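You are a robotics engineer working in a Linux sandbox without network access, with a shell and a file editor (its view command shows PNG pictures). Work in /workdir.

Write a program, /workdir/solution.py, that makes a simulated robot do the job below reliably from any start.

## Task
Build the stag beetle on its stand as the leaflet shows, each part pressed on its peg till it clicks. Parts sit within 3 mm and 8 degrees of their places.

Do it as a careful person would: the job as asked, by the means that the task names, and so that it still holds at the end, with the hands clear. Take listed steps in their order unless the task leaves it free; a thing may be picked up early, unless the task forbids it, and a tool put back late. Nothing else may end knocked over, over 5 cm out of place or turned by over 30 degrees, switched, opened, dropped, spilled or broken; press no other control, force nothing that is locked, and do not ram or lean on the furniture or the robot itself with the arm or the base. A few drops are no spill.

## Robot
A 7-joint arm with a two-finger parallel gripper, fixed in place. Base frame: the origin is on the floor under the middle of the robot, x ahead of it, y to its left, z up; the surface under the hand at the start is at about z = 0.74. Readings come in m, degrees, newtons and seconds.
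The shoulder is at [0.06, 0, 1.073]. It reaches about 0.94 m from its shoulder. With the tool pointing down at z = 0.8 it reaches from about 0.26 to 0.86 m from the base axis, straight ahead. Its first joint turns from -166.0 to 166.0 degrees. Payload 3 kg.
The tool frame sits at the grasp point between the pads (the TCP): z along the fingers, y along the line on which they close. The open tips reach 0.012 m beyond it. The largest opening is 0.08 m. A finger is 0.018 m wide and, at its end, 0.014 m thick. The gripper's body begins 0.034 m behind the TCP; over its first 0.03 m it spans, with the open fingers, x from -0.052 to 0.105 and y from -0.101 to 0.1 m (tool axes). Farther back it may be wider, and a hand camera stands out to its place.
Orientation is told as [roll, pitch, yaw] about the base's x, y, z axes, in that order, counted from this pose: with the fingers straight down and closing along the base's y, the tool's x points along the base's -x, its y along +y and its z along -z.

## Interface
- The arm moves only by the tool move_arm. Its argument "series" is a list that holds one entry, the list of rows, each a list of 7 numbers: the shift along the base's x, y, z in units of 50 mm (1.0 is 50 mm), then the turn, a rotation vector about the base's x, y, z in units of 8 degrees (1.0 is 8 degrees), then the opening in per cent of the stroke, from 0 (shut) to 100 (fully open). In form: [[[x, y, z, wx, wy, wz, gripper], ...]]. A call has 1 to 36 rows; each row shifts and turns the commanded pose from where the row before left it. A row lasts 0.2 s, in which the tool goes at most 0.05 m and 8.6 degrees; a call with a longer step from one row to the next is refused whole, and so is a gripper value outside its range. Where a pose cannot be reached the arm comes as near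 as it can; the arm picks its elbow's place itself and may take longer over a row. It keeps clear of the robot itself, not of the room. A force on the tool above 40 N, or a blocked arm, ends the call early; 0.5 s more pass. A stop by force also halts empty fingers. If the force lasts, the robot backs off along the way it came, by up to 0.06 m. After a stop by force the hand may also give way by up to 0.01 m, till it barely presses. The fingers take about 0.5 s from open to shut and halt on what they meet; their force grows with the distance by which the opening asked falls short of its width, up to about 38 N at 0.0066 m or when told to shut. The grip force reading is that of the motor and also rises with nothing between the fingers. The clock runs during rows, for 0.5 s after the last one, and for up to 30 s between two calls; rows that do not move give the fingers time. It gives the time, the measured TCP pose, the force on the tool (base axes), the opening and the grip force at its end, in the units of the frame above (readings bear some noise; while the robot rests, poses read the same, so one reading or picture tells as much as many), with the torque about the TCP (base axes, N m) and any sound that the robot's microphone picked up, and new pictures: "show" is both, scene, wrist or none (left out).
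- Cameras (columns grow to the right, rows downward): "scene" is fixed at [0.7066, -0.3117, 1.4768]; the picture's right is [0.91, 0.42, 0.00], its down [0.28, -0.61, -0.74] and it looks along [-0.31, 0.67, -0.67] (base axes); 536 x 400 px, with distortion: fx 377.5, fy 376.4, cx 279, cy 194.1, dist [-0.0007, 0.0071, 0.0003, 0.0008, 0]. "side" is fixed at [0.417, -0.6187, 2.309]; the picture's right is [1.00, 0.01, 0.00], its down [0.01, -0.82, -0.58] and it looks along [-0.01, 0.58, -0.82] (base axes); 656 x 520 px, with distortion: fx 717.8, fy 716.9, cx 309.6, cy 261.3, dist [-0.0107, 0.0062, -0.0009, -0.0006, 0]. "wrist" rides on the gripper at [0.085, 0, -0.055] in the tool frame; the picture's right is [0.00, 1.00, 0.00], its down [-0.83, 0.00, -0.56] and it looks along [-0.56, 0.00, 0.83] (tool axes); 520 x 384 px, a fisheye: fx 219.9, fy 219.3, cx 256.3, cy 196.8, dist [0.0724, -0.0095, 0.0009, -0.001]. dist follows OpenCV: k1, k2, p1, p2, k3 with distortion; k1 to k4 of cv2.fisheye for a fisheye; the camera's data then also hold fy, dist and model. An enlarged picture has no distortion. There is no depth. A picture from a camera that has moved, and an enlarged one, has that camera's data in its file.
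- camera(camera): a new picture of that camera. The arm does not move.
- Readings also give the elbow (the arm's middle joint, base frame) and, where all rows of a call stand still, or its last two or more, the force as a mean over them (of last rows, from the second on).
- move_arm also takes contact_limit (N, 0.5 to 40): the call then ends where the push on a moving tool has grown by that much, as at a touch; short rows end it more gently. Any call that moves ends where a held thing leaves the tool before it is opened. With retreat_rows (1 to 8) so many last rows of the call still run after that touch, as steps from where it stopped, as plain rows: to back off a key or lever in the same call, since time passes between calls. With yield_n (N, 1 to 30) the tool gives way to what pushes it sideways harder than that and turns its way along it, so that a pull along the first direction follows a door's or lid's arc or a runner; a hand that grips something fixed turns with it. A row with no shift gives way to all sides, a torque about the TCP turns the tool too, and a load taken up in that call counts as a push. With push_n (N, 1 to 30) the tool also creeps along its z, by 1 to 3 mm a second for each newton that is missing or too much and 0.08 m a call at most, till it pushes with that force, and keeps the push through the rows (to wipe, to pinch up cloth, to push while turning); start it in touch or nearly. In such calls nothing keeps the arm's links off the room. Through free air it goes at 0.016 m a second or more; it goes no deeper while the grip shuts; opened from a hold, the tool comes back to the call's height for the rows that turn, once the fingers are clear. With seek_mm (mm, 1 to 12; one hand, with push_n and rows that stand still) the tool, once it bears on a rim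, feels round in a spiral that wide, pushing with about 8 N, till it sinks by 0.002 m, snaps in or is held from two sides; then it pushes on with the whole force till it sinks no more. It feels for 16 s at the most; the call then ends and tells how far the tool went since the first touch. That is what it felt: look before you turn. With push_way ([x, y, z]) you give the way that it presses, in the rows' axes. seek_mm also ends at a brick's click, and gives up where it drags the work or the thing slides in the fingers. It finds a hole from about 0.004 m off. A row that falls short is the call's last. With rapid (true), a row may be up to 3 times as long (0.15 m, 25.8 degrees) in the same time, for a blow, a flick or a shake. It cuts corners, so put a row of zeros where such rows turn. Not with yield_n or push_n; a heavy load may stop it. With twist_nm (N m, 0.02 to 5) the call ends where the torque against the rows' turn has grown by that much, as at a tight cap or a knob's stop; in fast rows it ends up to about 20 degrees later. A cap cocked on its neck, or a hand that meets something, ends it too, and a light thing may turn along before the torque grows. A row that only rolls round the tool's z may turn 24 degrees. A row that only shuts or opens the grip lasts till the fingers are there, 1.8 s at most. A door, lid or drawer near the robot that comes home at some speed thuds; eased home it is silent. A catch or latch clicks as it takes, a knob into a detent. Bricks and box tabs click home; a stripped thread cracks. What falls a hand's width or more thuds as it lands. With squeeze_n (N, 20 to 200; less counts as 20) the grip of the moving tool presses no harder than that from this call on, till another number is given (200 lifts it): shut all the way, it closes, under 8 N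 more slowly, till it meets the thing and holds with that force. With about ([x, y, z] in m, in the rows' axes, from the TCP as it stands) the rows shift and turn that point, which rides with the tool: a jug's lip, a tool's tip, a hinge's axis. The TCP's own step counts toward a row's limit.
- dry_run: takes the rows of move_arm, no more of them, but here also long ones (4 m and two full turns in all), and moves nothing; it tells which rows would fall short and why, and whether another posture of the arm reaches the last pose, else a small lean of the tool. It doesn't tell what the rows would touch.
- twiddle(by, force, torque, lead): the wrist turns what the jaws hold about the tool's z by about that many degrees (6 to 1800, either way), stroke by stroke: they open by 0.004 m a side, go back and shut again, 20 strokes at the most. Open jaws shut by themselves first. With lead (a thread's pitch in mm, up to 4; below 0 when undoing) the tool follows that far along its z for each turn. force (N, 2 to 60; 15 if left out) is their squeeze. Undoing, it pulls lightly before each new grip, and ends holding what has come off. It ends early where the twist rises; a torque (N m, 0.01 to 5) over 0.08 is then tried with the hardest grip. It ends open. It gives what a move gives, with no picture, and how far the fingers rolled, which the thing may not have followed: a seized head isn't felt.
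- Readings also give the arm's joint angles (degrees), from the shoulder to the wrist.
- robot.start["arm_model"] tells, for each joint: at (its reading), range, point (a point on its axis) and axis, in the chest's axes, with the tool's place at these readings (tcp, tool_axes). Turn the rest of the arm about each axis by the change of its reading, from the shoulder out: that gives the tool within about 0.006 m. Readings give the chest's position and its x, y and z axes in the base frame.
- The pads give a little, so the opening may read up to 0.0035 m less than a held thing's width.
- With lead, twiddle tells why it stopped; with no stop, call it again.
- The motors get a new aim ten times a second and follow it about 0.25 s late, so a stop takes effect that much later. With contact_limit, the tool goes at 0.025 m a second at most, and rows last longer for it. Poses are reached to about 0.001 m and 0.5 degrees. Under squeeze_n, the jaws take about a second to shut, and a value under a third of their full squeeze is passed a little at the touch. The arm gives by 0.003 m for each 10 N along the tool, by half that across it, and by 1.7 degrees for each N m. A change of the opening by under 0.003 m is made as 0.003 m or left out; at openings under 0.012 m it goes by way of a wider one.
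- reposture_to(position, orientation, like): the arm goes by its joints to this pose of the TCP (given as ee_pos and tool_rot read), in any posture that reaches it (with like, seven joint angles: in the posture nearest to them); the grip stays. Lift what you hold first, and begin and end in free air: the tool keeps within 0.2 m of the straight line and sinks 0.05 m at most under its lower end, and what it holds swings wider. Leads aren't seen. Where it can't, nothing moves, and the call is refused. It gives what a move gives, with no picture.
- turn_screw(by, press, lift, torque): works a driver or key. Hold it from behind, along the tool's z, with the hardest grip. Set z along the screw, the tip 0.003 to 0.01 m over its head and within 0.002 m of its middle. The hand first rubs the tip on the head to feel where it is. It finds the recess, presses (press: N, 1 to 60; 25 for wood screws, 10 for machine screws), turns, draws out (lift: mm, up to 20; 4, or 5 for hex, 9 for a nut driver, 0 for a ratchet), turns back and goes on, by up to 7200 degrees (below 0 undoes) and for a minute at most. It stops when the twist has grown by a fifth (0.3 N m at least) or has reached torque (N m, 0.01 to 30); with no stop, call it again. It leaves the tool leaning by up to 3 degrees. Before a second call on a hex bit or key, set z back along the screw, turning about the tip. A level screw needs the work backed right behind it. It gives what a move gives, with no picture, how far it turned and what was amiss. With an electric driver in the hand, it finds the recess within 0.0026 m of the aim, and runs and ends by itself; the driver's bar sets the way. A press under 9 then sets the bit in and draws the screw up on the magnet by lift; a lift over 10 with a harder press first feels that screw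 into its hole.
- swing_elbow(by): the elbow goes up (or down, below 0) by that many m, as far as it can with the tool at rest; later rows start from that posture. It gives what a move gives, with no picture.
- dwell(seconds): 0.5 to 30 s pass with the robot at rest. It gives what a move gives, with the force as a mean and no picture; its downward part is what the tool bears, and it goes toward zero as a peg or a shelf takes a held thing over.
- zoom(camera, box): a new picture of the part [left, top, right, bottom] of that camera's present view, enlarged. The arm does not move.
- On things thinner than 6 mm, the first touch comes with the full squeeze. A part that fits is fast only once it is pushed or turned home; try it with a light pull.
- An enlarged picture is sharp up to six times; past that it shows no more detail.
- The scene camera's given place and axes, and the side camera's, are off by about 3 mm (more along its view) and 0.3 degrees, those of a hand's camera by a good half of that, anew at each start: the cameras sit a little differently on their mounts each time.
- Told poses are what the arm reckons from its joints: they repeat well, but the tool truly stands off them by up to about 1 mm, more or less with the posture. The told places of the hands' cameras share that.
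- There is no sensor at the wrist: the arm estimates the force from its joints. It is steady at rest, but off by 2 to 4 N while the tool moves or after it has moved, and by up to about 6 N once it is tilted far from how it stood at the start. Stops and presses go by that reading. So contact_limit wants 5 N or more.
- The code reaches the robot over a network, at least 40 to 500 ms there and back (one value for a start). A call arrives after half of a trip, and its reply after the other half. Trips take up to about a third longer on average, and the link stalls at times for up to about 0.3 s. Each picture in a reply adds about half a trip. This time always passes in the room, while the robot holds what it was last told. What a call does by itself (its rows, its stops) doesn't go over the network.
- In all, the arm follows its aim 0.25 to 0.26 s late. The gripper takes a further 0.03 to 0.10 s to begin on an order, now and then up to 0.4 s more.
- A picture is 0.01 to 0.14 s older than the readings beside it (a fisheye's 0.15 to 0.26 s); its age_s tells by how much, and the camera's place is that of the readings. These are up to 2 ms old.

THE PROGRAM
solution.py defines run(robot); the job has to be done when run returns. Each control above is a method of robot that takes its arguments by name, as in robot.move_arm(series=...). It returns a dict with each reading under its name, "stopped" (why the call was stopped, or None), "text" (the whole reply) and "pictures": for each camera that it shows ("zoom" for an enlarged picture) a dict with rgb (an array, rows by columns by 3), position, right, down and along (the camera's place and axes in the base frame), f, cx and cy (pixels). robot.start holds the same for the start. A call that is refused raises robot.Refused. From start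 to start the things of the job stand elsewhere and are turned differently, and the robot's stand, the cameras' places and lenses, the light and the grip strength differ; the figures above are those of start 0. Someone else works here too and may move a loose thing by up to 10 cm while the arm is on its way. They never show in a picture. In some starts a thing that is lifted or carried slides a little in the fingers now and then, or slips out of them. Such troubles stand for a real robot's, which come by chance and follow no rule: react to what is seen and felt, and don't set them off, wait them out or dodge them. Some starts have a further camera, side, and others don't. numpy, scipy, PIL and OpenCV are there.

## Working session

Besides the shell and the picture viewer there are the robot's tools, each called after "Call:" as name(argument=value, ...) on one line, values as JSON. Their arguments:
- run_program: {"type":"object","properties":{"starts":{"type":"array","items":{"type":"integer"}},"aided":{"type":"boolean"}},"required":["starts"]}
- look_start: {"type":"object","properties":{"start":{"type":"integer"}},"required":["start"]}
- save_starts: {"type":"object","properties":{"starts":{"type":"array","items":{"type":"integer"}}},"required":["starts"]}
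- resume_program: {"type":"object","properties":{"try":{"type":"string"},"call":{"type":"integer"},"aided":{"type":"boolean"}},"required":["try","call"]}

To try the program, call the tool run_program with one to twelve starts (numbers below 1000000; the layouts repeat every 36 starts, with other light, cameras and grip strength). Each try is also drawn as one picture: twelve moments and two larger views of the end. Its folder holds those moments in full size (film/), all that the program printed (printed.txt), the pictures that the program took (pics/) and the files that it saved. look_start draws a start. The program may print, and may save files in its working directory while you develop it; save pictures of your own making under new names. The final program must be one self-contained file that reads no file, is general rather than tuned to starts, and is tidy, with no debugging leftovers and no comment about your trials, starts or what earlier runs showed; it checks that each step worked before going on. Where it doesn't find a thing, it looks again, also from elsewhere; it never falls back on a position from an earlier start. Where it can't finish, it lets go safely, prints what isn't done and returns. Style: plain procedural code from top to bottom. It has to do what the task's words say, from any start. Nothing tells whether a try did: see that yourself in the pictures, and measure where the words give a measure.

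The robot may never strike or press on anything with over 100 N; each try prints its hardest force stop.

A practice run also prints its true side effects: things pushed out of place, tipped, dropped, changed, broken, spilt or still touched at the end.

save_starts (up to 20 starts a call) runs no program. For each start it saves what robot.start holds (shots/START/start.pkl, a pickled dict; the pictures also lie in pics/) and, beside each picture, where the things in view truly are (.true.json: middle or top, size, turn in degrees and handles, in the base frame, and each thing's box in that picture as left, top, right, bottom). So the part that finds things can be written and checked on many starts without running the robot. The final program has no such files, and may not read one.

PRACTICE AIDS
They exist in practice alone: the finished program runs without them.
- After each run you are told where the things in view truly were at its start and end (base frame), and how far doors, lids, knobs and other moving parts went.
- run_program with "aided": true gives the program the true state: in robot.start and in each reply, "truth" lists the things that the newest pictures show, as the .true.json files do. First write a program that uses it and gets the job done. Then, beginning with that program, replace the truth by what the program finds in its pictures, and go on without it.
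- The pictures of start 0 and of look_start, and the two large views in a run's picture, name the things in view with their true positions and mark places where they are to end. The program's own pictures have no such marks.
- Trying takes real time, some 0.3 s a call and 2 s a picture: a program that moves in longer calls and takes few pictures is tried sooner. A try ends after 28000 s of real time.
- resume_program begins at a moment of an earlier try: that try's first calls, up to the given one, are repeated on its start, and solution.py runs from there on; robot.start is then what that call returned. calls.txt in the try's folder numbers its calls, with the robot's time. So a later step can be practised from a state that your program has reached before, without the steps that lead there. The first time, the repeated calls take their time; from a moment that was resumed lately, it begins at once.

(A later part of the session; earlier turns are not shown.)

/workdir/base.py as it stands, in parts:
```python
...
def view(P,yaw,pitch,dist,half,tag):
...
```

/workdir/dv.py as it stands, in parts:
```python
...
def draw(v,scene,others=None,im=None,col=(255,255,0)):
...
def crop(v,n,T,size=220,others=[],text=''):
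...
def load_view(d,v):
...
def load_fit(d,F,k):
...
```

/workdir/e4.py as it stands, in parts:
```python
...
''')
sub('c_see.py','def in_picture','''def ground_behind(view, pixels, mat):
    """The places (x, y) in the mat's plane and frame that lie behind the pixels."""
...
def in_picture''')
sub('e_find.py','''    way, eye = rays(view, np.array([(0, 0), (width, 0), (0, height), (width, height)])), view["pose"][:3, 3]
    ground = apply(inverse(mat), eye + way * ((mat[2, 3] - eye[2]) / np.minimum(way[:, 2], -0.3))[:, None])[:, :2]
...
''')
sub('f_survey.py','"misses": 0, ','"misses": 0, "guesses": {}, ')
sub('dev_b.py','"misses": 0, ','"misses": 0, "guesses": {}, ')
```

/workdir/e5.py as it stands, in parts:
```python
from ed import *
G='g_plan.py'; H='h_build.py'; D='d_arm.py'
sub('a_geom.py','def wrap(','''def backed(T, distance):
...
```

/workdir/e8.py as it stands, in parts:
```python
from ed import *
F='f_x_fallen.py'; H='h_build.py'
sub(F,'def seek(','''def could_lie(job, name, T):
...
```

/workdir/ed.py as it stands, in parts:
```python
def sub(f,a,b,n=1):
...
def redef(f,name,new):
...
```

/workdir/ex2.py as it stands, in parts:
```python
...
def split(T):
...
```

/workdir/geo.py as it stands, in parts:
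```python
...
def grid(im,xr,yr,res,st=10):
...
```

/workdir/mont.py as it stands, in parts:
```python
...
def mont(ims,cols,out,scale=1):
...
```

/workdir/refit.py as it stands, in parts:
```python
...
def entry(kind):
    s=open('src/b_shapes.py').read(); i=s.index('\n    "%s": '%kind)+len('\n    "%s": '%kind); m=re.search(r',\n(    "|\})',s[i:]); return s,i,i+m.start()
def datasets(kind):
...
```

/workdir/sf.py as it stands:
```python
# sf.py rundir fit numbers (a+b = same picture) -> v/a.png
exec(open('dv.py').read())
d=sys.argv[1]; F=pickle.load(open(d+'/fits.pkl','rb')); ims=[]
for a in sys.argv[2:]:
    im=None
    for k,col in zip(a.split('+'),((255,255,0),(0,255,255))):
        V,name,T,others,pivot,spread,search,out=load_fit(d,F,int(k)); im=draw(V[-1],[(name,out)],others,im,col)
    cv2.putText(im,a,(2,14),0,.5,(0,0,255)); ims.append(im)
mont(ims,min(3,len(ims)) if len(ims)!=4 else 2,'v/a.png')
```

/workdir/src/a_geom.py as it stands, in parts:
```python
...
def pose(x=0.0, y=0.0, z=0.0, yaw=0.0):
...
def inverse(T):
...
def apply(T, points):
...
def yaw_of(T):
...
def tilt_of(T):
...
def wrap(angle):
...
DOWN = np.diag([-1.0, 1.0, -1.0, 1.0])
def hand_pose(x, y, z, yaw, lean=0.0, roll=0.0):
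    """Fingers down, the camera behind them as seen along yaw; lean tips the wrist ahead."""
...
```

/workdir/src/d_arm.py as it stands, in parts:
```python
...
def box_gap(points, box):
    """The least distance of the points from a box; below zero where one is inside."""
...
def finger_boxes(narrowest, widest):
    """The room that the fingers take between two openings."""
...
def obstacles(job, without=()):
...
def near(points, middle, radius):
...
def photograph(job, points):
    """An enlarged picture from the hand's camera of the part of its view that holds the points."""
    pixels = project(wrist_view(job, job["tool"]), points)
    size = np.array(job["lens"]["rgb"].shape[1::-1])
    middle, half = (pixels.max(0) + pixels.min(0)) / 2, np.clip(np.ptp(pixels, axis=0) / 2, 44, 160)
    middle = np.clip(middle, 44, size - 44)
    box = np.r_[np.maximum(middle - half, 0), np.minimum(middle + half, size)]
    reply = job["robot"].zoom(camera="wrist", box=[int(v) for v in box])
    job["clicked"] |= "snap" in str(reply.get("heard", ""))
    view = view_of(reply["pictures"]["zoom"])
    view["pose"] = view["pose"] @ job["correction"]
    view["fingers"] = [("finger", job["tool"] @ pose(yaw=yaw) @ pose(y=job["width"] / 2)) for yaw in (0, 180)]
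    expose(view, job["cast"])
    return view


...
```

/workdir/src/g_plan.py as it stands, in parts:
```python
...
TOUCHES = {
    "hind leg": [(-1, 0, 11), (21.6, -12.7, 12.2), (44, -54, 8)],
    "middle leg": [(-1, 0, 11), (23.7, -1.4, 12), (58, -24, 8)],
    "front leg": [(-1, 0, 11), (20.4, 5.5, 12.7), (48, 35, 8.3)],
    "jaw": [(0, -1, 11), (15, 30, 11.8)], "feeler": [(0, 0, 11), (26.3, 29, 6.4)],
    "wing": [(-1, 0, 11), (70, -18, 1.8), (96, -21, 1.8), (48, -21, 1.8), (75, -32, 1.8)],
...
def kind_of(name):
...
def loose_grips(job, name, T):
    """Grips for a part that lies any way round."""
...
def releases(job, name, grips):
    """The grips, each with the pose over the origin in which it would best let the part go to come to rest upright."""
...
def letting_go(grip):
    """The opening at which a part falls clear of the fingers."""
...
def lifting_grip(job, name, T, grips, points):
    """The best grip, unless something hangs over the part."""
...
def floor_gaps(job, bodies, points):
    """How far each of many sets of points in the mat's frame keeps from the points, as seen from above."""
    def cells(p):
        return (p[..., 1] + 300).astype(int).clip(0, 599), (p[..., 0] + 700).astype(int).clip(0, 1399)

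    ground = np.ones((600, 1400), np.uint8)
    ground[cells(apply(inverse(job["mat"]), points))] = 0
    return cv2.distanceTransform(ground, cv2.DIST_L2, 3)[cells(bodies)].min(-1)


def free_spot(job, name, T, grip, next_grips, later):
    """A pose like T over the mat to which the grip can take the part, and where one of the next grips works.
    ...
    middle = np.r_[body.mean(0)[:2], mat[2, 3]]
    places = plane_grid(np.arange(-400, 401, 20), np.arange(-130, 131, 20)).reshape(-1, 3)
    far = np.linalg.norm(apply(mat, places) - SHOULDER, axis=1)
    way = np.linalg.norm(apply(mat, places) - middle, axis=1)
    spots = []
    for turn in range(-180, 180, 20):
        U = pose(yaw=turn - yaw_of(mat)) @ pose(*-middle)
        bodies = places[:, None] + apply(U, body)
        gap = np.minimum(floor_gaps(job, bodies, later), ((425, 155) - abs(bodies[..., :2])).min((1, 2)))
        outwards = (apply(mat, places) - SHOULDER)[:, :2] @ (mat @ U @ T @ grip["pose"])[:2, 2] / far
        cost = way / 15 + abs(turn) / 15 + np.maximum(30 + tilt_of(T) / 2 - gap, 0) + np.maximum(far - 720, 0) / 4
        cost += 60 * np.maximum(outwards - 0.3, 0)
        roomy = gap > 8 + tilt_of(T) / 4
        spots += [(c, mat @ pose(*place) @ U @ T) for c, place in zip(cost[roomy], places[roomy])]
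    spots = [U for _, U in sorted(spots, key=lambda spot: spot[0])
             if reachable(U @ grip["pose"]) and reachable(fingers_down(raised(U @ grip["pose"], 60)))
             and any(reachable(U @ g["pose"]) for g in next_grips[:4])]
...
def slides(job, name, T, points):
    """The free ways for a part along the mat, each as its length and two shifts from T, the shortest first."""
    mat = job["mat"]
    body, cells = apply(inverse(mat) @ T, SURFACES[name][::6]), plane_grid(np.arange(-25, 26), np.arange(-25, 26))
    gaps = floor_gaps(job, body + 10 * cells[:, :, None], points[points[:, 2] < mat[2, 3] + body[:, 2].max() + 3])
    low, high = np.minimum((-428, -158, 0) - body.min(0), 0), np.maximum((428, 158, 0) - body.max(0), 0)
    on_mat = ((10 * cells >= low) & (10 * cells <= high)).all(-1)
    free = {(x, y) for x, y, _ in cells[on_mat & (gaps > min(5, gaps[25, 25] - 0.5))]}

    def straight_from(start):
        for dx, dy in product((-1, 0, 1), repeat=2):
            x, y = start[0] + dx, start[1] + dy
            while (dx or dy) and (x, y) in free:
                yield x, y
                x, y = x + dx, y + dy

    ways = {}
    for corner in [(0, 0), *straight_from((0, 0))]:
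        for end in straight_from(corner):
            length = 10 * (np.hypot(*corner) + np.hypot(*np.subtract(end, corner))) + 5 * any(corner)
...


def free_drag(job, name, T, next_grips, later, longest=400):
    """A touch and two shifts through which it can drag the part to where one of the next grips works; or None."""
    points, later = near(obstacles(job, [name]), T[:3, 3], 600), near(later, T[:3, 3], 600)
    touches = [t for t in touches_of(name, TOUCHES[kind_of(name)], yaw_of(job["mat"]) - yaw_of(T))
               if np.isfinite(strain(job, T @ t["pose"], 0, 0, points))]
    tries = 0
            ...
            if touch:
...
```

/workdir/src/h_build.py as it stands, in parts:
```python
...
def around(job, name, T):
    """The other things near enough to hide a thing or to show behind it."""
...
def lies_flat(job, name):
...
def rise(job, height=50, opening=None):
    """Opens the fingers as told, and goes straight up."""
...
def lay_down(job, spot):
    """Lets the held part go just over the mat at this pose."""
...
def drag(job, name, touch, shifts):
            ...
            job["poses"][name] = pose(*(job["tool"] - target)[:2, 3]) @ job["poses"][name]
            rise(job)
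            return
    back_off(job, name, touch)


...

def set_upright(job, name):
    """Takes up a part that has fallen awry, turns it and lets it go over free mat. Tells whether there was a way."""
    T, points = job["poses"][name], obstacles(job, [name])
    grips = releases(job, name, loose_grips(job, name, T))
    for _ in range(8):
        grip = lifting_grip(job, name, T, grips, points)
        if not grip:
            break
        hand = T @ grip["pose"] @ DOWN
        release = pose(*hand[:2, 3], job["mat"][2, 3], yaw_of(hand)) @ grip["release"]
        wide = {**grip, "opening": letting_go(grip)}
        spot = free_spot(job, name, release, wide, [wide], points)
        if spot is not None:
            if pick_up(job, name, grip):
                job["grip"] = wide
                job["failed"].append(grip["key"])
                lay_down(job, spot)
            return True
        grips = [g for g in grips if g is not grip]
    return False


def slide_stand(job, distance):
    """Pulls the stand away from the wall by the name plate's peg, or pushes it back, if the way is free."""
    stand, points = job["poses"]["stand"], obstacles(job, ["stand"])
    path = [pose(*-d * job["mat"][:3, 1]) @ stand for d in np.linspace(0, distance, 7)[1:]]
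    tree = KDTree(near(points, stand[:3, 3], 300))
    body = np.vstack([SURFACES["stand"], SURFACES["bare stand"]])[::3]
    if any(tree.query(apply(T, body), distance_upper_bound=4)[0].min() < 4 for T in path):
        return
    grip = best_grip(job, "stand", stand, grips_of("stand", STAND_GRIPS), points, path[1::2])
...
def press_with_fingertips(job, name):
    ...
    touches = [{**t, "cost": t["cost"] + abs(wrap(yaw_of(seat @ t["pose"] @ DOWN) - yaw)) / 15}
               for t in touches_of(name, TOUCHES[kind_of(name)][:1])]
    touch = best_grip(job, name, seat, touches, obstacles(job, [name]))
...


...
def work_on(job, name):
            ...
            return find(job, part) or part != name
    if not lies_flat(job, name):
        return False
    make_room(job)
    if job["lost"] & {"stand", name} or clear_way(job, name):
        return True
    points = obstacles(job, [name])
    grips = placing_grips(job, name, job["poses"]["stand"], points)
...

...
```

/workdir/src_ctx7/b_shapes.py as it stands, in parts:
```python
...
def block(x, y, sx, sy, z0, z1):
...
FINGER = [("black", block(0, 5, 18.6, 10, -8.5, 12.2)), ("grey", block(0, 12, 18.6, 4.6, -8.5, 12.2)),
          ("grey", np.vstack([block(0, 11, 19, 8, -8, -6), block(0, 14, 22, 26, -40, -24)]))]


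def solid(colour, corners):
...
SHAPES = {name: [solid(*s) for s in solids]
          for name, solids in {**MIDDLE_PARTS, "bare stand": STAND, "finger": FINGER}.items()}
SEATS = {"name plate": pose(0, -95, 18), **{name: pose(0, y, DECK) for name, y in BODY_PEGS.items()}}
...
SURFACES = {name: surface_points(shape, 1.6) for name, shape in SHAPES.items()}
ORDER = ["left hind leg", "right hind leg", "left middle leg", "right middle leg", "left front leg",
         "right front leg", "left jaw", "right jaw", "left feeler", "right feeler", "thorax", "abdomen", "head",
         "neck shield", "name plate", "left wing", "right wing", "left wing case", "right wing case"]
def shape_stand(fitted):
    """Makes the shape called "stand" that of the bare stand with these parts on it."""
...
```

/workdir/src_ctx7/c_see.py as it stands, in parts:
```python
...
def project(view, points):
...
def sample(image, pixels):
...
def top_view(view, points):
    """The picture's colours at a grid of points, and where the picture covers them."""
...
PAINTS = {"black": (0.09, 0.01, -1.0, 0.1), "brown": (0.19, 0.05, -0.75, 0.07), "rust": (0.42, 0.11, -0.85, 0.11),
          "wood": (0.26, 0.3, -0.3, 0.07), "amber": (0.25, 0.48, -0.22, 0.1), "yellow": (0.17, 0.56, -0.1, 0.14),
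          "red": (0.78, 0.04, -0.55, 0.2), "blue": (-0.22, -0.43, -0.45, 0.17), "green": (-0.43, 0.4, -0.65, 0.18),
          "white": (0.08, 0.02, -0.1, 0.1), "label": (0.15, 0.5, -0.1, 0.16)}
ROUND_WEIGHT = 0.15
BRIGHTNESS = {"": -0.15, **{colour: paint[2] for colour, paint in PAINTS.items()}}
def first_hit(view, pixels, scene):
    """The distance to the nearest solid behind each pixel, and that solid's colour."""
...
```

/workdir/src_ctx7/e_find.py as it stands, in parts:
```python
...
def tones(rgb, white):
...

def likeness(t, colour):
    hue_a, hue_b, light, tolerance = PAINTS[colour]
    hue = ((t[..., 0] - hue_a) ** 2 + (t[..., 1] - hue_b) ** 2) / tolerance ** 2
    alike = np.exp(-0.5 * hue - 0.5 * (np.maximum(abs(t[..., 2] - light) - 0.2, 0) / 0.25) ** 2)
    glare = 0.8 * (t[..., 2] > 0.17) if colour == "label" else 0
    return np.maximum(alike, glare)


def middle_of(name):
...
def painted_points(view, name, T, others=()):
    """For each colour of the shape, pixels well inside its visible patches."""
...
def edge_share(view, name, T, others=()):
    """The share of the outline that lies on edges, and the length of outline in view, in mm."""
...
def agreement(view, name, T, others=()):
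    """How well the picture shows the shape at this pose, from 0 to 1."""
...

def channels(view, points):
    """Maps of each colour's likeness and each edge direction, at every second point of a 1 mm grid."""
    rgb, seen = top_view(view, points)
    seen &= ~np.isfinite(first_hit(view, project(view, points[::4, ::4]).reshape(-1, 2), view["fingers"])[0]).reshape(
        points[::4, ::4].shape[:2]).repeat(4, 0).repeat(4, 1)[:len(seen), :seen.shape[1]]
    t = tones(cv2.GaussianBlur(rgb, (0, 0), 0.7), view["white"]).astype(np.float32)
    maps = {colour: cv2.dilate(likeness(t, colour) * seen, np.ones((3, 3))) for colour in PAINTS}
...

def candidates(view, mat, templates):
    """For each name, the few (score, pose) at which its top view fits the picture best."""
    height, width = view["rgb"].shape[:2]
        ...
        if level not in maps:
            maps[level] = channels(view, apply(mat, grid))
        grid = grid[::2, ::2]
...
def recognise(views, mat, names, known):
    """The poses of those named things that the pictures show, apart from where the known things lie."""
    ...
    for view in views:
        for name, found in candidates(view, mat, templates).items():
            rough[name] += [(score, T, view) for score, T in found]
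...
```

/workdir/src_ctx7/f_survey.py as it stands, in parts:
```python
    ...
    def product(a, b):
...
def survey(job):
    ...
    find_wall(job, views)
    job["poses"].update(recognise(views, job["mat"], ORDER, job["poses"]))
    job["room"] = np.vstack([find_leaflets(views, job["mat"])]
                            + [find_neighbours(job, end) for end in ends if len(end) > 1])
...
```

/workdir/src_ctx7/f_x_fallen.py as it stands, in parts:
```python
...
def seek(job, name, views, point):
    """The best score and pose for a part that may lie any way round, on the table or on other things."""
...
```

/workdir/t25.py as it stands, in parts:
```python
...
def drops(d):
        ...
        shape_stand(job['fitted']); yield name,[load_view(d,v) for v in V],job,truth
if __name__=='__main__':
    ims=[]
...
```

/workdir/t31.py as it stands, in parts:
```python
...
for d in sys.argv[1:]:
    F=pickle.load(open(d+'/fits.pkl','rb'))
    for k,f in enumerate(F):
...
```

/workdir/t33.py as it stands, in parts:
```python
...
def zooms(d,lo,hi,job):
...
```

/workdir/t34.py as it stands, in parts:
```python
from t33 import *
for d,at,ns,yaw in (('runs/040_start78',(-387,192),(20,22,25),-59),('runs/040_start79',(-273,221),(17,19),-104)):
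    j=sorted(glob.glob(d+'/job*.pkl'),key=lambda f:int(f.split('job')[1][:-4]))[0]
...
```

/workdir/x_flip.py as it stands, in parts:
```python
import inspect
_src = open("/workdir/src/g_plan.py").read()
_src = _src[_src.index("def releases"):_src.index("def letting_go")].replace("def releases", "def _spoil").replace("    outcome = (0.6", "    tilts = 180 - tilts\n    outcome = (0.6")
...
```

```bash
cd /workdir && cat t25.py | head -20; cat > t35.py <<'EOF'
exec(open('t25.py').read().split("if __name__")[0])
D=pickle.load(open('runs/040_start77/drops.pkl','rb'))
name,V,job,truth=D[-1]; shape_stand(job['fitted'])
J=pickle.load(open(sorted(glob.glob('runs/040_start77/job*.pkl'),key=lambda f:int(f.split('job')[1][:-4]))[-1],'rb'))
T=J['poses'][name]; print(tilt_of(T)); ims=[]
for k in (-3,-2,-1):
  for v in D[k][1]:
    v=load_view('runs/040_start77',v); o=around(job,name,T)
    px=painted_points(v,name,T,o+v['fingers']).get('rust')
    if px is None: continue
    t=tones(sample(v['rgb'],px[None]),v['white'])[0]; print(k,np.percentile(t,[20,50,80],axis=0).T.round(2).tolist(),round(edge_share(v,name,T,o)[0],2),round(agreement(v,name,T,o),2)); ims.append(crop(v,name,T,200,o))
mont(ims,6,'v/a.png')
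EOF
python3 t35.py
```

```text
exec(open('dv.py').read())
def drops(d):
    for name,V,job,truth in pickle.load(open(d+'/drops.pkl','rb')):
        shape_stand(job['fitted']); yield name,[load_view(d,v) for v in V],job,truth
if __name__=='__main__':
    ims=[]
    for name,V,job,truth in drops(sys.argv[1]):
        print(name,len(V),truth.get(name) or truth.get('beetle '+name))
        for v in V+[None]*(4-len(V)): ims.append(cv2.resize(np.ascontiguousarray(v['rgb'][:,:,::-1]),(300,300),interpolation=cv2.INTER_AREA) if v else np.zeros((300,300,3),np.uint8))
    mont(ims,4,'v/a.png')
0.0
-3 [[-0.01, -0.01, -0.0], [0.01, 0.02, 0.02], [-0.03, 0.01, 0.05]] 0.01 0.0
-3 [[-0.01, -0.01, -0.0], [0.01, 0.02, 0.03], [-0.03, 0.01, 0.05]] 0.0 0.0
-3 [[-0.02, -0.01, -0.01], [0.01, 0.01, 0.02], [-0.02, 0.03, 0.07]] 0.01 0.0
-3 [[-0.02, -0.01, -0.01], [0.01, 0.01, 0.02], [0.0, 0.04, 0.08]] 0.01 0.0
-2 [[-0.02, -0.01, -0.01], [0.01, 0.02, 0.02], [-0.02, 0.02, 0.05]] 0.01 0.0
-2 [[-0.01, -0.01, -0.0], [0.01, 0.02, 0.03], [-0.02, 0.02, 0.06]] 0.0 0.0
-2 [[-0.02, -0.01, -0.01], [0.01, 0.01, 0.02], [-0.01, 0.04, 0.08]] 0.01 0.0
-2 [[-0.02, -0.01, -0.0], [0.01, 0.02, 0.02], [0.01, 0.06, 0.09]] 0.01 0.0
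-1 [[-0.02, -0.01, -0.01], [-0.0, 0.0, 0.01], [-0.31, -0.24, -0.18]] 0.0 0.0
-1 [[0.01, 0.01, 0.02], [0.02, 0.03, 0.05], [-0.29, -0.21, -0.15]] 0.01 0.0
-1 [[-0.0, 0.0, 0.01], [-0.0, 0.0, 0.02], [-0.13, -0.03, -0.01]] 0.05 0.0
-1 [[-0.03, -0.03, -0.02], [-0.02, -0.02, -0.01], [-0.15, -0.1, -0.07]] 0.02 0.0
```

View /workdir/v/a.png

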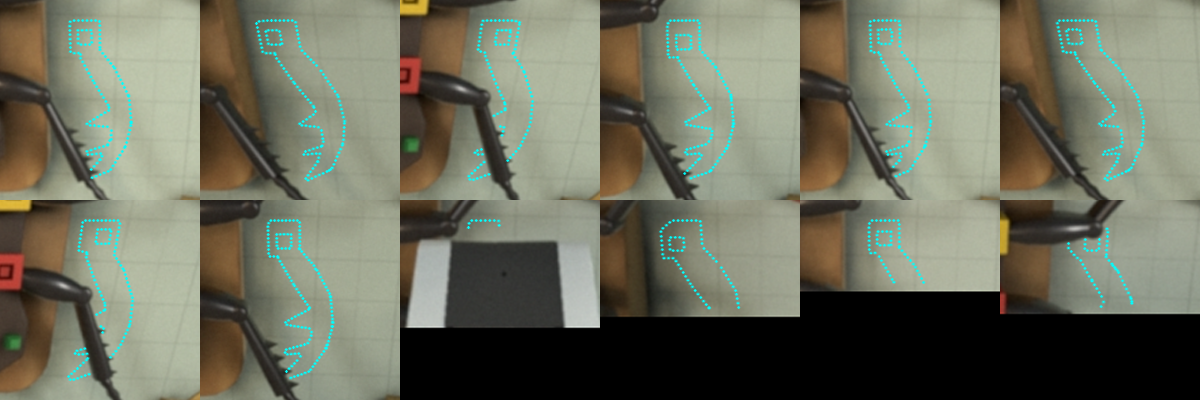

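```bash
cd /workdir && cat > t35.py <<'EOF'
exec(open('t25.py').read().split("if __name__")[0])
D=pickle.load(open('runs/040_start77/drops.pkl','rb'))
name,V,job,truth=D[-1]; shape_stand(job['fitted']); V=[load_view('runs/040_start77',v) for v in V]
s,T=seek(job,name,V,np.array([345,505,750.])); print(s,tilt_of(T)); ims=[]
job['poses'][name]=T; job['lost'].discard(name); pickle.dump((name,job),open('fallen77.pkl','wb'))
for k in (-3,-2,-1):
  for v in D[k][1]:
    v=load_view('runs/040_start77',v); o=around(job,name,T)
    px=painted_points(v,name,T,o+v['fingers']).get('rust')
    if px is None: continue
    t=tones(sample(v['rgb'],px[None]),v['white'])[0]; print(k,np.percentile(t,[20,50,80],axis=0).T.round(2).tolist(),round(edge_share(v,name,T,o)[0],2),round(agreement(v,name,T,o),2)); ims.append(crop(v,name,T,200,o))
mont(ims,6,'v/a.png')
D=pickle.load(open('runs/040_start78/drops.pkl','rb'))
name,V,job,truth=D[-1]; shape_stand(job['fitted']); V=[load_view('runs/040_start78',v) for v in V]
s,T=seek(job,name,V,np.array([455,401,750.])); print(s,tilt_of(T))
job['poses'][name]=T; job['lost'].discard(name); pickle.dump((name,job),open('fallen78.pkl','wb'))
ims+=[crop(v,name,T,200,around(job,name,T)) for v in V]
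mont(ims,6,'v/a.png')
EOF
python3 t35.py
```

```text
0.4176383954965118 171.69198859719853
-3 [[0.23, 0.34, 0.4], [-0.03, -0.0, 0.05], [-0.64, -0.4, -0.21]] 0.14 0.09
-3 [[0.52, 0.6, 0.65], [0.15, 0.19, 0.21], [-0.77, -0.73, -0.68]] 0.36 0.23
-3 [[0.16, 0.22, 0.29], [-0.06, -0.03, 0.03], [-0.62, -0.22, -0.04]] 0.22 0.09
-3 [[0.44, 0.5, 0.54], [0.04, 0.06, 0.07], [-0.58, -0.55, -0.51]] 0.41 0.39
-2 [[0.21, 0.33, 0.41], [-0.04, -0.0, 0.05], [-0.67, -0.39, -0.16]] 0.11 0.07
-2 [[0.51, 0.59, 0.64], [0.14, 0.17, 0.2], [-0.75, -0.71, -0.66]] 0.37 0.25
-2 [[0.17, 0.22, 0.29], [-0.06, -0.03, 0.03], [-0.66, -0.21, -0.06]] 0.19 0.08
-2 [[0.42, 0.47, 0.51], [0.03, 0.04, 0.06], [-0.54, -0.5, -0.46]] 0.34 0.31
-1 [[0.42, 0.49, 0.57], [0.05, 0.07, 0.11], [-0.79, -0.68, -0.64]] 0.67 0.64
-1 [[0.54, 0.63, 0.66], [0.15, 0.18, 0.2], [-0.88, -0.82, -0.78]] 0.58 0.36
-1 [[0.32, 0.4, 0.42], [-0.01, 0.01, 0.03], [-0.56, -0.48, -0.4]] 0.24 0.2
-1 [[0.3, 0.38, 0.43], [0.01, 0.02, 0.05], [-0.76, -0.53, -0.46]] 0.53 0.47
0.6318590592293863 122.6536560932538
```

View /workdir/v/a.png

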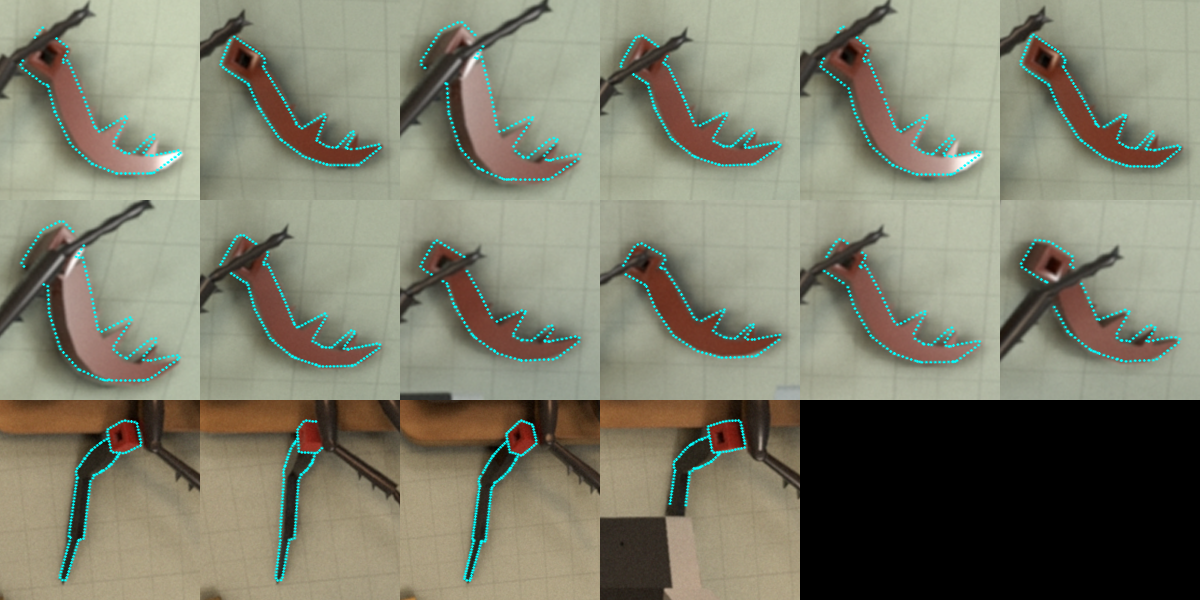

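```bash
cd /workdir && cp -r src src_ctx8 && cat ed.py && ls shots | tr '\n' ' ' && python3 - <<'EOF'
import json,glob
for s in (6,7):
    for f in glob.glob(f'/workdir/shots/{s}/pics/*scene*.true.json'):
        T=json.load(open(f)); T=T if isinstance(T,list) else T.get('things',T)
        print(s,[(t['centre'],t['yaw']) for t in T if 'jaw' in t['name']])
EOF
```

```text
def sub(f,a,b,n=1):
    f='/workdir/'+f if '/' in f or not f[1]=='_' else '/workdir/src/'+f
    s=open(f).read(); assert s.count(a)>=1,(f,a); open(f,'w').write(s.replace(a,b) if n==0 else s.replace(a,b,n))
def redef(f,name,new):
    import re
    f='/workdir/src/'+f; s=open(f).read(); m=re.search(r'^def '+name+r'\(.*?(?=^\S|\Z)',s[0:],re.S|re.M)
    i=m.start(); k=re.search(r'\n\n\n(?=\S)|\n*\Z',s[i:]); open(f,'w').write(s[:i]+new.strip('\n')+s[i+k.start():])
0 1 10 11 12 13 14 15 16 17 18 19 2 20 21 22 23 24 25 26 27 28 29 3 30 31 32 33 34 35 4 5 6 7 8 9 6 [([0.372, 0.75, 0.746], -59.0)]
7 [([0.719, 0.408, 0.746], -104.0)]
```

```bash
cd /workdir && python3 - <<'EOF'
from ed import *
sub('c_see.py','''ROUND_WEIGHT = 0.15''','''# How the hue of the glossiest paint changes with the light that it mirrors.
SHEENS = {"rust": [(0.58, 0.2, -0.85, 0.1), (0.38, 0.01, -0.45, 0.08), (0.23, -0.03, -0.25, 0.06)]}
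ROUND_WEIGHT = 0.15''')
redef('e_find.py','likeness','''
def likeness(t, colour):
    alike = 0.8 * (t[..., 2] > 0.17) if colour == "label" else 0
    for hue_a, hue_b, light, tolerance in [PAINTS[colour], *SHEENS.get(colour, [])]:
        hue = ((t[..., 0] - hue_a) ** 2 + (t[..., 1] - hue_b) ** 2) / tolerance ** 2
        alike = np.maximum(alike, np.exp(-0.5 * hue - 8 * np.maximum(abs(t[..., 2] - light) - 0.2, 0) ** 2))
    return alike
''')
sub('e_find.py','''def channels(view, points):
    """Maps of each colour's likeness and each edge direction, at every second point of a 1 mm grid."""
    rgb, seen = top_view(view, points)
    seen &= ~np.isfinite(first_hit(view, project(view, points[::4, ::4]).reshape(-1, 2), view["fingers"])[0]).reshape(
        points[::4, ::4].shape[:2]).repeat(4, 0).repeat(4, 1)[:len(seen), :seen.shape[1]]
''','''def channels(view, points, scene):
    """Maps of each colour's likeness and each edge direction beside the scene, at every second point of a grid."""
    rgb, seen = top_view(view, points)
    pixels = project(view, points[1::3, 1::3])
    hidden = np.isfinite(first_hit(view, pixels.reshape(-1, 2), scene)[0]).reshape(pixels.shape[:2])
    seen &= cv2.resize(hidden.astype(np.uint8), seen.shape[::-1], interpolation=cv2.INTER_NEAREST) == 0
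''')
sub('e_find.py','''def candidates(view, mat, templates):
    """For each name, the few (score, pose) at which its top view fits the picture best."""''','''def candidates(view, mat, templates, known):
    """For each name, the few (score, pose) at which its top view fits the picture best beside the known things."""''')
sub('e_find.py','channels(view, apply(mat, grid))','channels(view, apply(mat, grid), [*view["fingers"], *known.items()])')
sub('e_find.py','candidates(view, mat, templates).items()','candidates(view, mat, templates, known).items()')
sub('f_survey.py','''    job["poses"].update(recognise(views, job["mat"], ORDER, job["poses"]))
''','''    for pictures in (views, everything):
        missing = [name for name in ORDER if name not in job["poses"]]
        job["poses"].update(recognise(pictures, job["mat"], missing, job["poses"]))
''')
EOF
cat > t36.py <<'EOF'
# survey recognition on logged runs
from t33 import *
for d in sys.argv[1:]:
    j=sorted(glob.glob(d+'/job*.pkl'),key=lambda f:int(f.split('job')[1][:-4]))[0]
    job=pickle.load(open(j,'rb')); mat=job['mat']; shape_stand([])
    calls=[l for l in open(d+'/trace.txt')]; n=[i for i,l in enumerate(calls) if l.startswith('survey')][0]
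    Z=[l for l in calls[:n] if ' zoom ' in l]; V=zooms(d,0,999,job)[:len(Z)]
    for v in V:
        tool=v['pose']@inverse(job['correction'])@inverse(job['mount'])
    views=[v for v,l in zip(V,Z) if 'look_at' in l][:-4]; every=[v for v in V[:-4]]
    t=time.time(); P={'stand':job['poses']['stand']}; out=[]
    for pics in (views,every):
        P.update(recognise(pics,mat,[n for n in ORDER if n not in P],P)); out.append([n for n in ORDER if n not in P])
    bad=[(n,np.abs(P[n]-T)[:3,3].max().round(1)) for n,T in job['poses'].items() if n in P and (np.abs(P[n]-T)[:3,3].max()>3 or abs(wrap(yaw_of(P[n])-yaw_of(T)))>4)]
    print(d,len(views),f'{time.time()-t:.0f}s',out,bad,apply(inverse(mat)@P['left jaw'],middle_of('left jaw')).round(),flush=True)
EOF
(python3 t36.py runs/040_start7{8,9,7,2} runs/039_start63 > o1.txt 2>&1 & python3 t36.py runs/040_start7{5,6} runs/033_start{49,52,70}  > o2.txt 2>&1; wait); cat o1.txt o2.txt
```

```text
runs/040_start78 7 15s [[], []] [('abdomen', np.float64(0.6))] [-386.  193.    6.]
runs/040_start79 7 14s [[], []] [('left front leg', np.float64(3.0)), ('head', np.float64(3.5)), ('left wing', np.float64(3.7)), ('neck shield', np.float64(3.2))] [-273.  220.    6.]
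runs/040_start77 7 14s [[], []] [] [-225.   23.    6.]
runs/040_start72 7 15s [[], []] [] [-301.   83.    6.]
runs/039_start63 7 15s [[], []] [] [-380.   63.    6.]
runs/040_start75 7 14s [[], []] [] [-210.   77.    6.]
runs/040_start76 7 14s [[], []] [] [-229.   23.    6.]
runs/033_start49 7 15s [[], []] [] [-217.   33.    6.]
runs/033_start52 7 15s [[], []] [] [-221.   19.    6.]
runs/033_start70 7 15s [[], []] [] [-255.  131.    6.]
```

```bash
cd /workdir && python3 - <<'EOF'
from ed import *
redef('g_plan.py','touches_of','''
def top_spots(name, T):
    """Spots on which the fingertips can press a part at this pose, the best first."""
    if tilt_of(T) < 1:
        return apply(T, np.multiply(TOUCHES[kind_of(name)], (-1 if name.startswith("left") else 1, 1, 1)))
    body, spots = apply(T, SURFACES[name]), []
    for point in sorted(body[::20], key=lambda p: np.linalg.norm(p - body.mean(0))):
        top = max(near(body, point, 3), key=lambda p: p[2])
        if all(np.linalg.norm(top - spot) > 14 for spot in spots):
            spots.append(top)
    return spots[:8]


def touches_of(name, T, spots, yaw):
    """Like grips, the tool's poses at which the shut fingertips or their lower edge lie on the spots."""
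    touches, body = [], apply(T, SURFACES[name])
    for (k, spot), heading, lean in product(enumerate(spots), range(0, 360, 10), (-30, -20, -10, 0, 12, 26, 38, 46)):
        U = hand_pose(*spot, yaw + heading, lean) @ pose(9 * np.sign(lean), 0, -12)
        own = apply(inverse(U), near(body, spot, 40))
        over = -min(box_gap(own, box) for box in [(-9, 9, -14, 14, -34, 12)] + finger_boxes(0, 0)[1:3])
        if over < 0.8:
            touches.append({"pose": inverse(T) @ U, "width": 0, "opening": 0, "key": (name, k, heading // 90, -1),
                            "cost": abs(lean) + 8 * max(over, 0) + 2 * k})
    return touches
''')
sub('g_plan.py','''    """How far each of many sets of points in the mat's frame keeps from the points, as seen from above."""''','''    """How far each of the bodies' points in the mat's frame keeps from the other points, as seen from above."""''')
sub('g_plan.py','[cells(bodies)].min(-1)','[cells(bodies)]')
sub('g_plan.py','np.minimum(floor_gaps(job, bodies, later), (','np.minimum(floor_gaps(job, bodies, later).min(1), (')
sub('g_plan.py','''    gaps = floor_gaps(job, body + 10 * cells[:, :, None], points[points[:, 2] < mat[2, 3] + body[:, 2].max() + 3])
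''','''    heights = points[:, 2] - mat[2, 3]
    gaps = floor_gaps(job, body + 10 * cells[:, :, None],
                      points[(heights > body[:, 2].min() - 2) & (heights < body[:, 2].max() + 3)])
    crowding = (np.maximum(5 - gaps, 0) ** 2).sum(-1)
    leaving = crowding < crowding[25, 25] * (1 - np.linalg.norm(cells, axis=-1) / 6)
    clear = gaps.min(-1) > np.clip(gaps[25, 25].min() - 0.5, 1, 5)
''')
sub('g_plan.py','cells[on_mat & (gaps > min(5, gaps[25, 25] - 0.5))]','cells[on_mat & (clear | leaving)]')
sub('g_plan.py','''touches_of(name, TOUCHES[kind_of(name)], yaw_of(job["mat"]) - yaw_of(T))''','''touches_of(name, T, top_spots(name, T), yaw_of(job["mat"]))''')
sub('h_build.py','touches_of(name, TOUCHES[kind_of(name)][:1])','touches_of(name, seat, top_spots(name, seat)[:1], yaw_of(seat))')
sub('h_build.py','''            rise(job)
            return
    back_off''','''            if not lies_flat(job, name):
                job["lost"].add(name)
                job["failed"].append(touch["key"])
            rise(job)
            return
    back_off''')
redef('h_build.py','set_upright','''
def set_upright(job, name):
    """Takes up a part that has fallen awry, turns it and lets it go over free mat; or drags it to where it can.

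    Tells whether there was a way to try.
    """
    T, points = job["poses"][name], obstacles(job, [name])
    grips = releases(job, name, loose_grips(job, name, T))
    easy = [g for g in grips if g["cost"] < min(g["cost"] for g in grips) + 25]
    for choice in (easy, grips):
        for _ in range(5):
            grip = lifting_grip(job, name, T, choice, points)
            if not grip:
                break
            hand, wide = T @ grip["pose"] @ DOWN, {**grip, "opening": letting_go(grip)}
            release = pose(*hand[:2, 3], job["mat"][2, 3], yaw_of(hand)) @ grip["release"]
            spot = free_spot(job, name, release, wide, [wide], points)
            if spot is not None:
                if pick_up(job, name, grip):
                    job["grip"] = wide
                    job["failed"].append(grip["key"])
                    lay_down(job, spot)
                return True
            choice = [g for g in choice if g is not grip]
        plan = free_drag(job, name, T, choice, points)
        if plan:
            drag(job, name, *plan)
            return True
    return False
''')
EOF
cat > t37.py <<'EOF'
exec(open('dv.py').read())
def pick_up(job,name,grip): print('  pick',grip['key'],round(grip['cost'])); return False
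def drag(job,name,touch,shifts): print('  drag',touch['key'],touch['cost'],[s.round() for s in shifts]); job['poses'][name]=pose(*shifts[1])@job['poses'][name]
for f in sys.argv[1:]:
    name,job=pickle.load(open(f,'rb')); shape_stand(job['fitted']); print(f,name,round(tilt_of(job['poses'][name])))
    for k in range(2):
        t=time.time(); print(' ',set_upright(job,name),f'{time.time()-t:.0f}s')
EOF
python3 t37.py fallen77.pkl fallen78.pkl; ls fallen*
```

```text
fallen77.pkl left jaw 172
  drag ('left jaw', 2, 0, -1) 14.0 [array([-14.,   0.,   0.]), array([-35., -21.,   0.])]
  True 21s
  pick ('left jaw', 0, -1, 0) 66
  True 1s
fallen78.pkl left front leg 123
  drag ('left front leg', 0, 0, -1) 10 [array([-28.,  28.,   0.]), array([-198.,   28.,    0.])]
  True 19s
  pick ('left front leg', 0, 1, 0) 53
  True 1s
fallen77.pkl
fallen78.pkl
fallen_034_1.pkl
fallen_034_2.pkl
fallen_034_3.pkl
fallen_034_4.pkl
fallen_034_5.pkl
fallen_035_6.pkl
fallen_035_7.pkl
fallen_035_8.pkl
fallen_035_9.pkl
```

```bash
cd /workdir && python3 tr.py runs/040_start77 | cut -c1-700 | head -20; python3 tr.py runs/040_start77 86 100 -f; python3 sf.py runs/040_start77 0 1 2 3
```

```text
survey True [] table 739.12 corr [0.5, -0.6, -2.6] [-0.19, 0.11, 0.34]
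left hind leg #30: take(stand h90 l0) look HOLD FAILED take(h180 l0) rel[-0.1,0.1,2.9] | snap21
right hind leg #64: take(stand h90 l0) look HOLD FAILED take(h0 l0) rel[-0.1,-0.1,3.6] | snap25
left middle leg #98: take(stand h90 l0) look HOLD FAILED take(left front leg h180 l0) relocate left front leg True |118 take(stand h90 l0) look HOLD FAILED take(h180 l0) rel[0.6,0.0,5.1] | snap24
right middle leg #154: take(stand h90 l0) look HOLD FAILED drag(right wing h0 l0) relocate right wing True |170 take(stand h90 l0) look HOLD FAILED take(h0 l0) rel[-0.0,-0.1,4.7] | snap25
left front leg #205: take(stand h90 l0) look HOLD FAILED take(h180 l8) rel[0.4,-0.0,3.5] | snap22
right front leg #239: take(stand h90 l0) look HOLD FAILED take(h0 l8) rel[-0.3,-0.1,3.8] | snap23
left jaw #273: take(stand h90 l0) look HOLD FAILED take(h90 l0) TRAVEL FAILED TRAVEL FAILED seek left jaw 0.66 at[217.0,535.0,746.0] tilt0 truth(216,534,746,-42,0) look HOLD FAILED |293 take(stand h90 l0) look HOLD FAILED take(h90 l0) #309:: the held thing left the tool; t@travel TRAVEL FAILED LOWER FAILED |309 lost['left jaw'] TRAVEL FAILED seek left jaw 0.00 at[490.0,465.0,755.0] tilt98 truth(345,505,745,-164,171) look TRAVEL FAILED seek left jaw 0.00 at[459.0,421.0,765.0] tilt5 truth(345,505,745,-164,171) look seek left jaw 0.40 at[347.0,505.0,744.0] tilt170 truth(345,505,745,-164,171) look NO WAY TO SET UPRIGHT left jaw
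end real930s
#86  wiggle_down<lower_onto_peg r29 c12 t164 p[446.2,401.6,797.1] F[-1,2,0] w13.1 [right hind leg (438,344,786,-45,1)]
    fit28 right hind leg [0.23,0.53,0] [0,-0,-0.1] share 0.84
    hold 0.84
    fit29 stand [-0.08,-0.17,-0] [-0,0,0.1] share 0.76
    sight True rel[-0.1,-0.1,3.6][-0.1,0.2,-0.4] grip[-0.7,1,-0.3][0.2,-0.1,-1.7]
#88  rise<set_in_place r1 t166 p[446.2,401.6,797.2] F[-0,1,-0] w23.1 [right hind leg (440,345,783,-45,0)]
#89  rise<set_in_place r2 t166 p[446.3,401.8,828.5] F[-0,0,-1] w23.1
== right hind leg real200s lost[] call89
    fit30 stand [-0.12,1.87,-0] [-0,0,0.2] share 0.75
    fit31 right hind leg [0.32,0.15,0.77] [0.1,0,-0.6] share 0.92
#91  travel<press_with_fingertips r2 t168 p[450.9,401.8,821.4] F[-0,1,2] w0.0 q[76,29,-29,123,27,32,70]
#92  press_with_fingertips<fasten r3 c8 t169 p[450.4,401.4,807] F[-1,-0,-1] w0.0
#93  press<press_with_fingertips r11 c30 t172 p[450.4,401.3,800.3] F[-5,-4,10] w0.0
#94  press<press_with_fingertips r5 c30 t174 p[450.4,401.3,800.2] F[-4,-4,14] w0.0
#95  press<press_with_fingertips r5 c30 t175 p[450.4,401.3,800.2] F[-5,-5,19] w0.0
#96  press<press_with_fingertips r5 c30 t177 p[450.1,401.3,799.1] F[-4,-5,25] w0.0 HEARD snap
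#97  press<press_with_fingertips r2 t178 p[450.1,401.3,799.2] F[1,0,2] w0.0
#98  rise<press_with_fingertips r2 t179 p[449.6,401,830.4] F[-2,-0,-0] w0.0
== left middle leg real212s lost[] call98
  take_hold: stand (0, -95, 90.0) lean0 cost0 at[-3, 5, 28]
#99  travel<close_in r16 t184 p[373.9,348.6,824.7] F[1,2,-1] w25.0 q[65,15,-15,143,10,22,-5]
    fit32 stand [1.22,-0.74,0] [0,-0,-0.1] share 0.59
```

View /workdir/v/a.png

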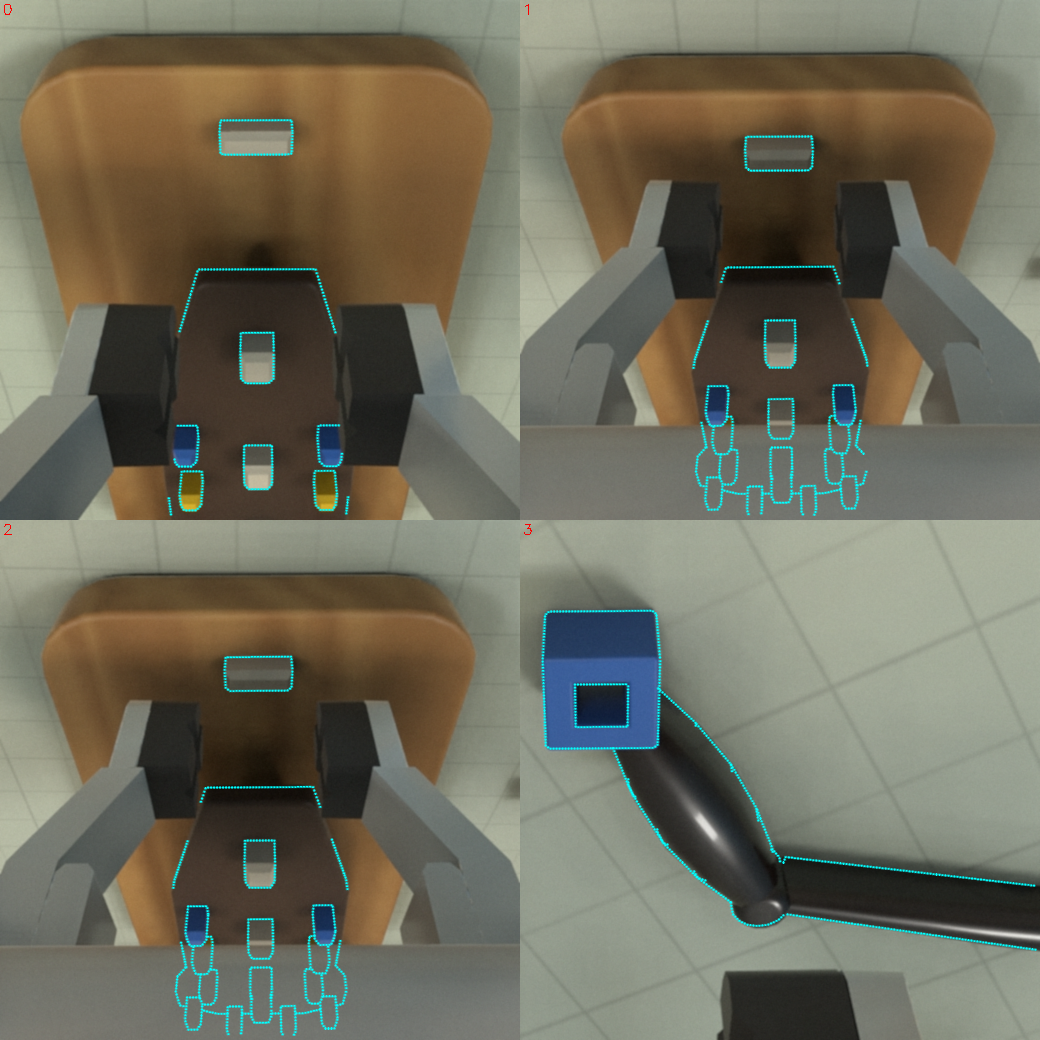

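```bash
cd /workdir && python3 - <<'EOF'
from ed import *
sub('b_shapes.py','''block(0, 14, 22, 26, -40, -24)]))]
''','''block(0, 14, 22, 26, -40, -24)]))]
PALM = [("grey", block(0, 0, 38, 202, -70, -34))]
''')
sub('b_shapes.py','"finger": FINGER}','"finger": FINGER, "palm": PALM}')
sub('d_arm.py','''for yaw in (0, 180)]
    expose''','''for yaw in (0, 180)]
    view["fingers"].append(("palm", job["tool"]))
    expose''')
EOF
cat > t38.py <<'EOF'
exec(open('dv.py').read())
d='runs/040_start77'; F=pickle.load(open(d+'/fits.pkl','rb')); ims=[]
for k in (1,2):
    V,name,T,others,pivot,spread,search,out=load_fit(d,F,k); v=V[-1]; f=v['fingers']; tool=f[0][1].copy(); tool[:3,3]=(f[0][1]+f[1][1])[:3,3]/2; f.append(('palm',tool))
    print(edge_share(v,name,out,f)); im=draw(v,[(name,out)]); 
    for p in project(v,apply(tool,[(19,y,-34) for y in range(-40,41,2)])): cv2.circle(im,(int(p[0]),int(p[1])),1,(0,0,255),-1)
    ims.append(im)
mont(ims,2,'v/a.png')
EOF
python3 t38.py; python3 tr.py runs/040_start79 | cut -c1-1200 | tail -4; python3 tr.py runs/040_start79 257 275
```

```text
(np.float64(0.7199231355759311), np.float64(328.05479161190823))
(np.float64(0.7157980356244233), np.float64(330.66891832051374))
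left front leg #257: NO WAY TO SET UPRIGHT left jaw relocate left wing False take(h115 l0) TRAVEL FAILED relocate left front leg True |270 NO WAY TO SET UPRIGHT left jaw relocate left wing False take(h115 l0) TRAVEL FAILED relocate left front leg True |283 NO WAY TO SET UPRIGHT left jaw relocate left wing False take(h115 l0) TRAVEL FAILED relocate left front leg True |296 NO WAY TO SET UPRIGHT left jaw relocate left wing False take(h115 l0) relocate left front leg True |308 NO WAY TO SET UPRIGHT left jaw relocate left wing False take(h180 l8) rel[0.1,0.4,3.0] | snap26
right front leg #334: NO WAY TO SET UPRIGHT left jaw drag(right wing h0 l0) relocate right wing True |342 NO WAY TO SET UPRIGHT left jaw drag(h3 l0) #348: the force on the tool passed its@drag relocate right front leg True |350 NO WAY TO SET UPRIGHT left jaw take(h0 l32) TRAVEL FAILED seek right front leg 0.73 at[527.0,-2.0,745.0] tilt0 truth(527,0,746,-90,0) look HOLD FAILED |362 NO WAY TO SET UPRIGHT left jaw take(h65 l0) relocate right front leg True |374 NO WAY TO SET UPRIGHT left jaw take(h0 l0) rel[0.3,-0.3,2.8] | snap24
left jaw #401: NO WAY TO SET UPRIGHT left jaw
end real1701s
#257  rise<press_with_fingertips r2 t696 p[507.4,103.3,830.1] F[0,0,-1] w0.0
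== left front leg real1045s lost[] call257
  NO WAY TO SET UPRIGHT left jaw
  relocate left wing False
  take_hold: left front leg (-45, 28.5, 115.0) lean0 cost6 at[-119, 23, 6]
#258  travel<close_in r22 t731 p[514.6,265.2,808.2] F[1,-1,1] w16.0 q[1,26,26,130,-25,27,14]
#260  close_in<take_hold r4 c8 t734 p[512.6,262.3,768.5] F[0,-0,1] w16.0
#262  take_hold<pick_up r6 c8 t736 p[513,262.3,752.7] F[-0,-1,-1] w16.0
#263  take_hold<pick_up r1 t737 p[513.1,262.3,752.8] F[-0,-1,1] w6.2
#264  pick_up<relocate r2 t738 p[512.6,262.1,763.8] F[0,-2,0] w6.2 [left front leg (518,253,757,-82,0)]
  TRAVEL FAILED
  relocate left front leg True
#265  rise<put_back r1 t740 p[513.1,261.9,789.9] F[2,2,0] w6.2 [left front leg (518,252,782,-81,5)]
#266  travel<lay_down r7 t742 p[513.1,261.8,771.7] F[2,-1,0] w6.2 q[4,31,22,129,-30,23,18] [left front leg (518,252,765,-82,2)]
#267  lay_down<put_back r1 c6 t743 p[512.2,261.8,758.1] F[0,-2,0] w6.2 [left front leg (518,252,751,-82,2)]
#268  lay_down<put_back r4 c6 t744 p[512.2,262.4,752.7] F[0,0,1] w6.2 [left front leg (518,253,746,-82,1)]
#269  rise<lay_down r1 t745 p[512.3,262.5,751.6] F[0,0,0] w16.0
#270  rise<lay_down r2 t746 p[512.4,262.6,801.9] F[1,0,-0] w16.0
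== left front leg real1144s lost[] call270
  NO WAY TO SET UPRIGHT left jaw
  relocate left wing False
  take_hold: left front leg (-45, 28.5, 115.0) lean0 cost6 at[-115, 22, 6]
#271  travel<close_in r6 t778 p[512.2,262,807] F[1,1,2] w16.0 q[0,26,26,131,-25,26,14]
#273  close_in<take_hold r4 c8 t780 p[512.5,262.1,767.9] F[1,-0,3] w16.0
#275  take_hold<pick_up r6 c8 t782 p[512.7,262.2,752.4] F[2,-0,0] w16.0
```

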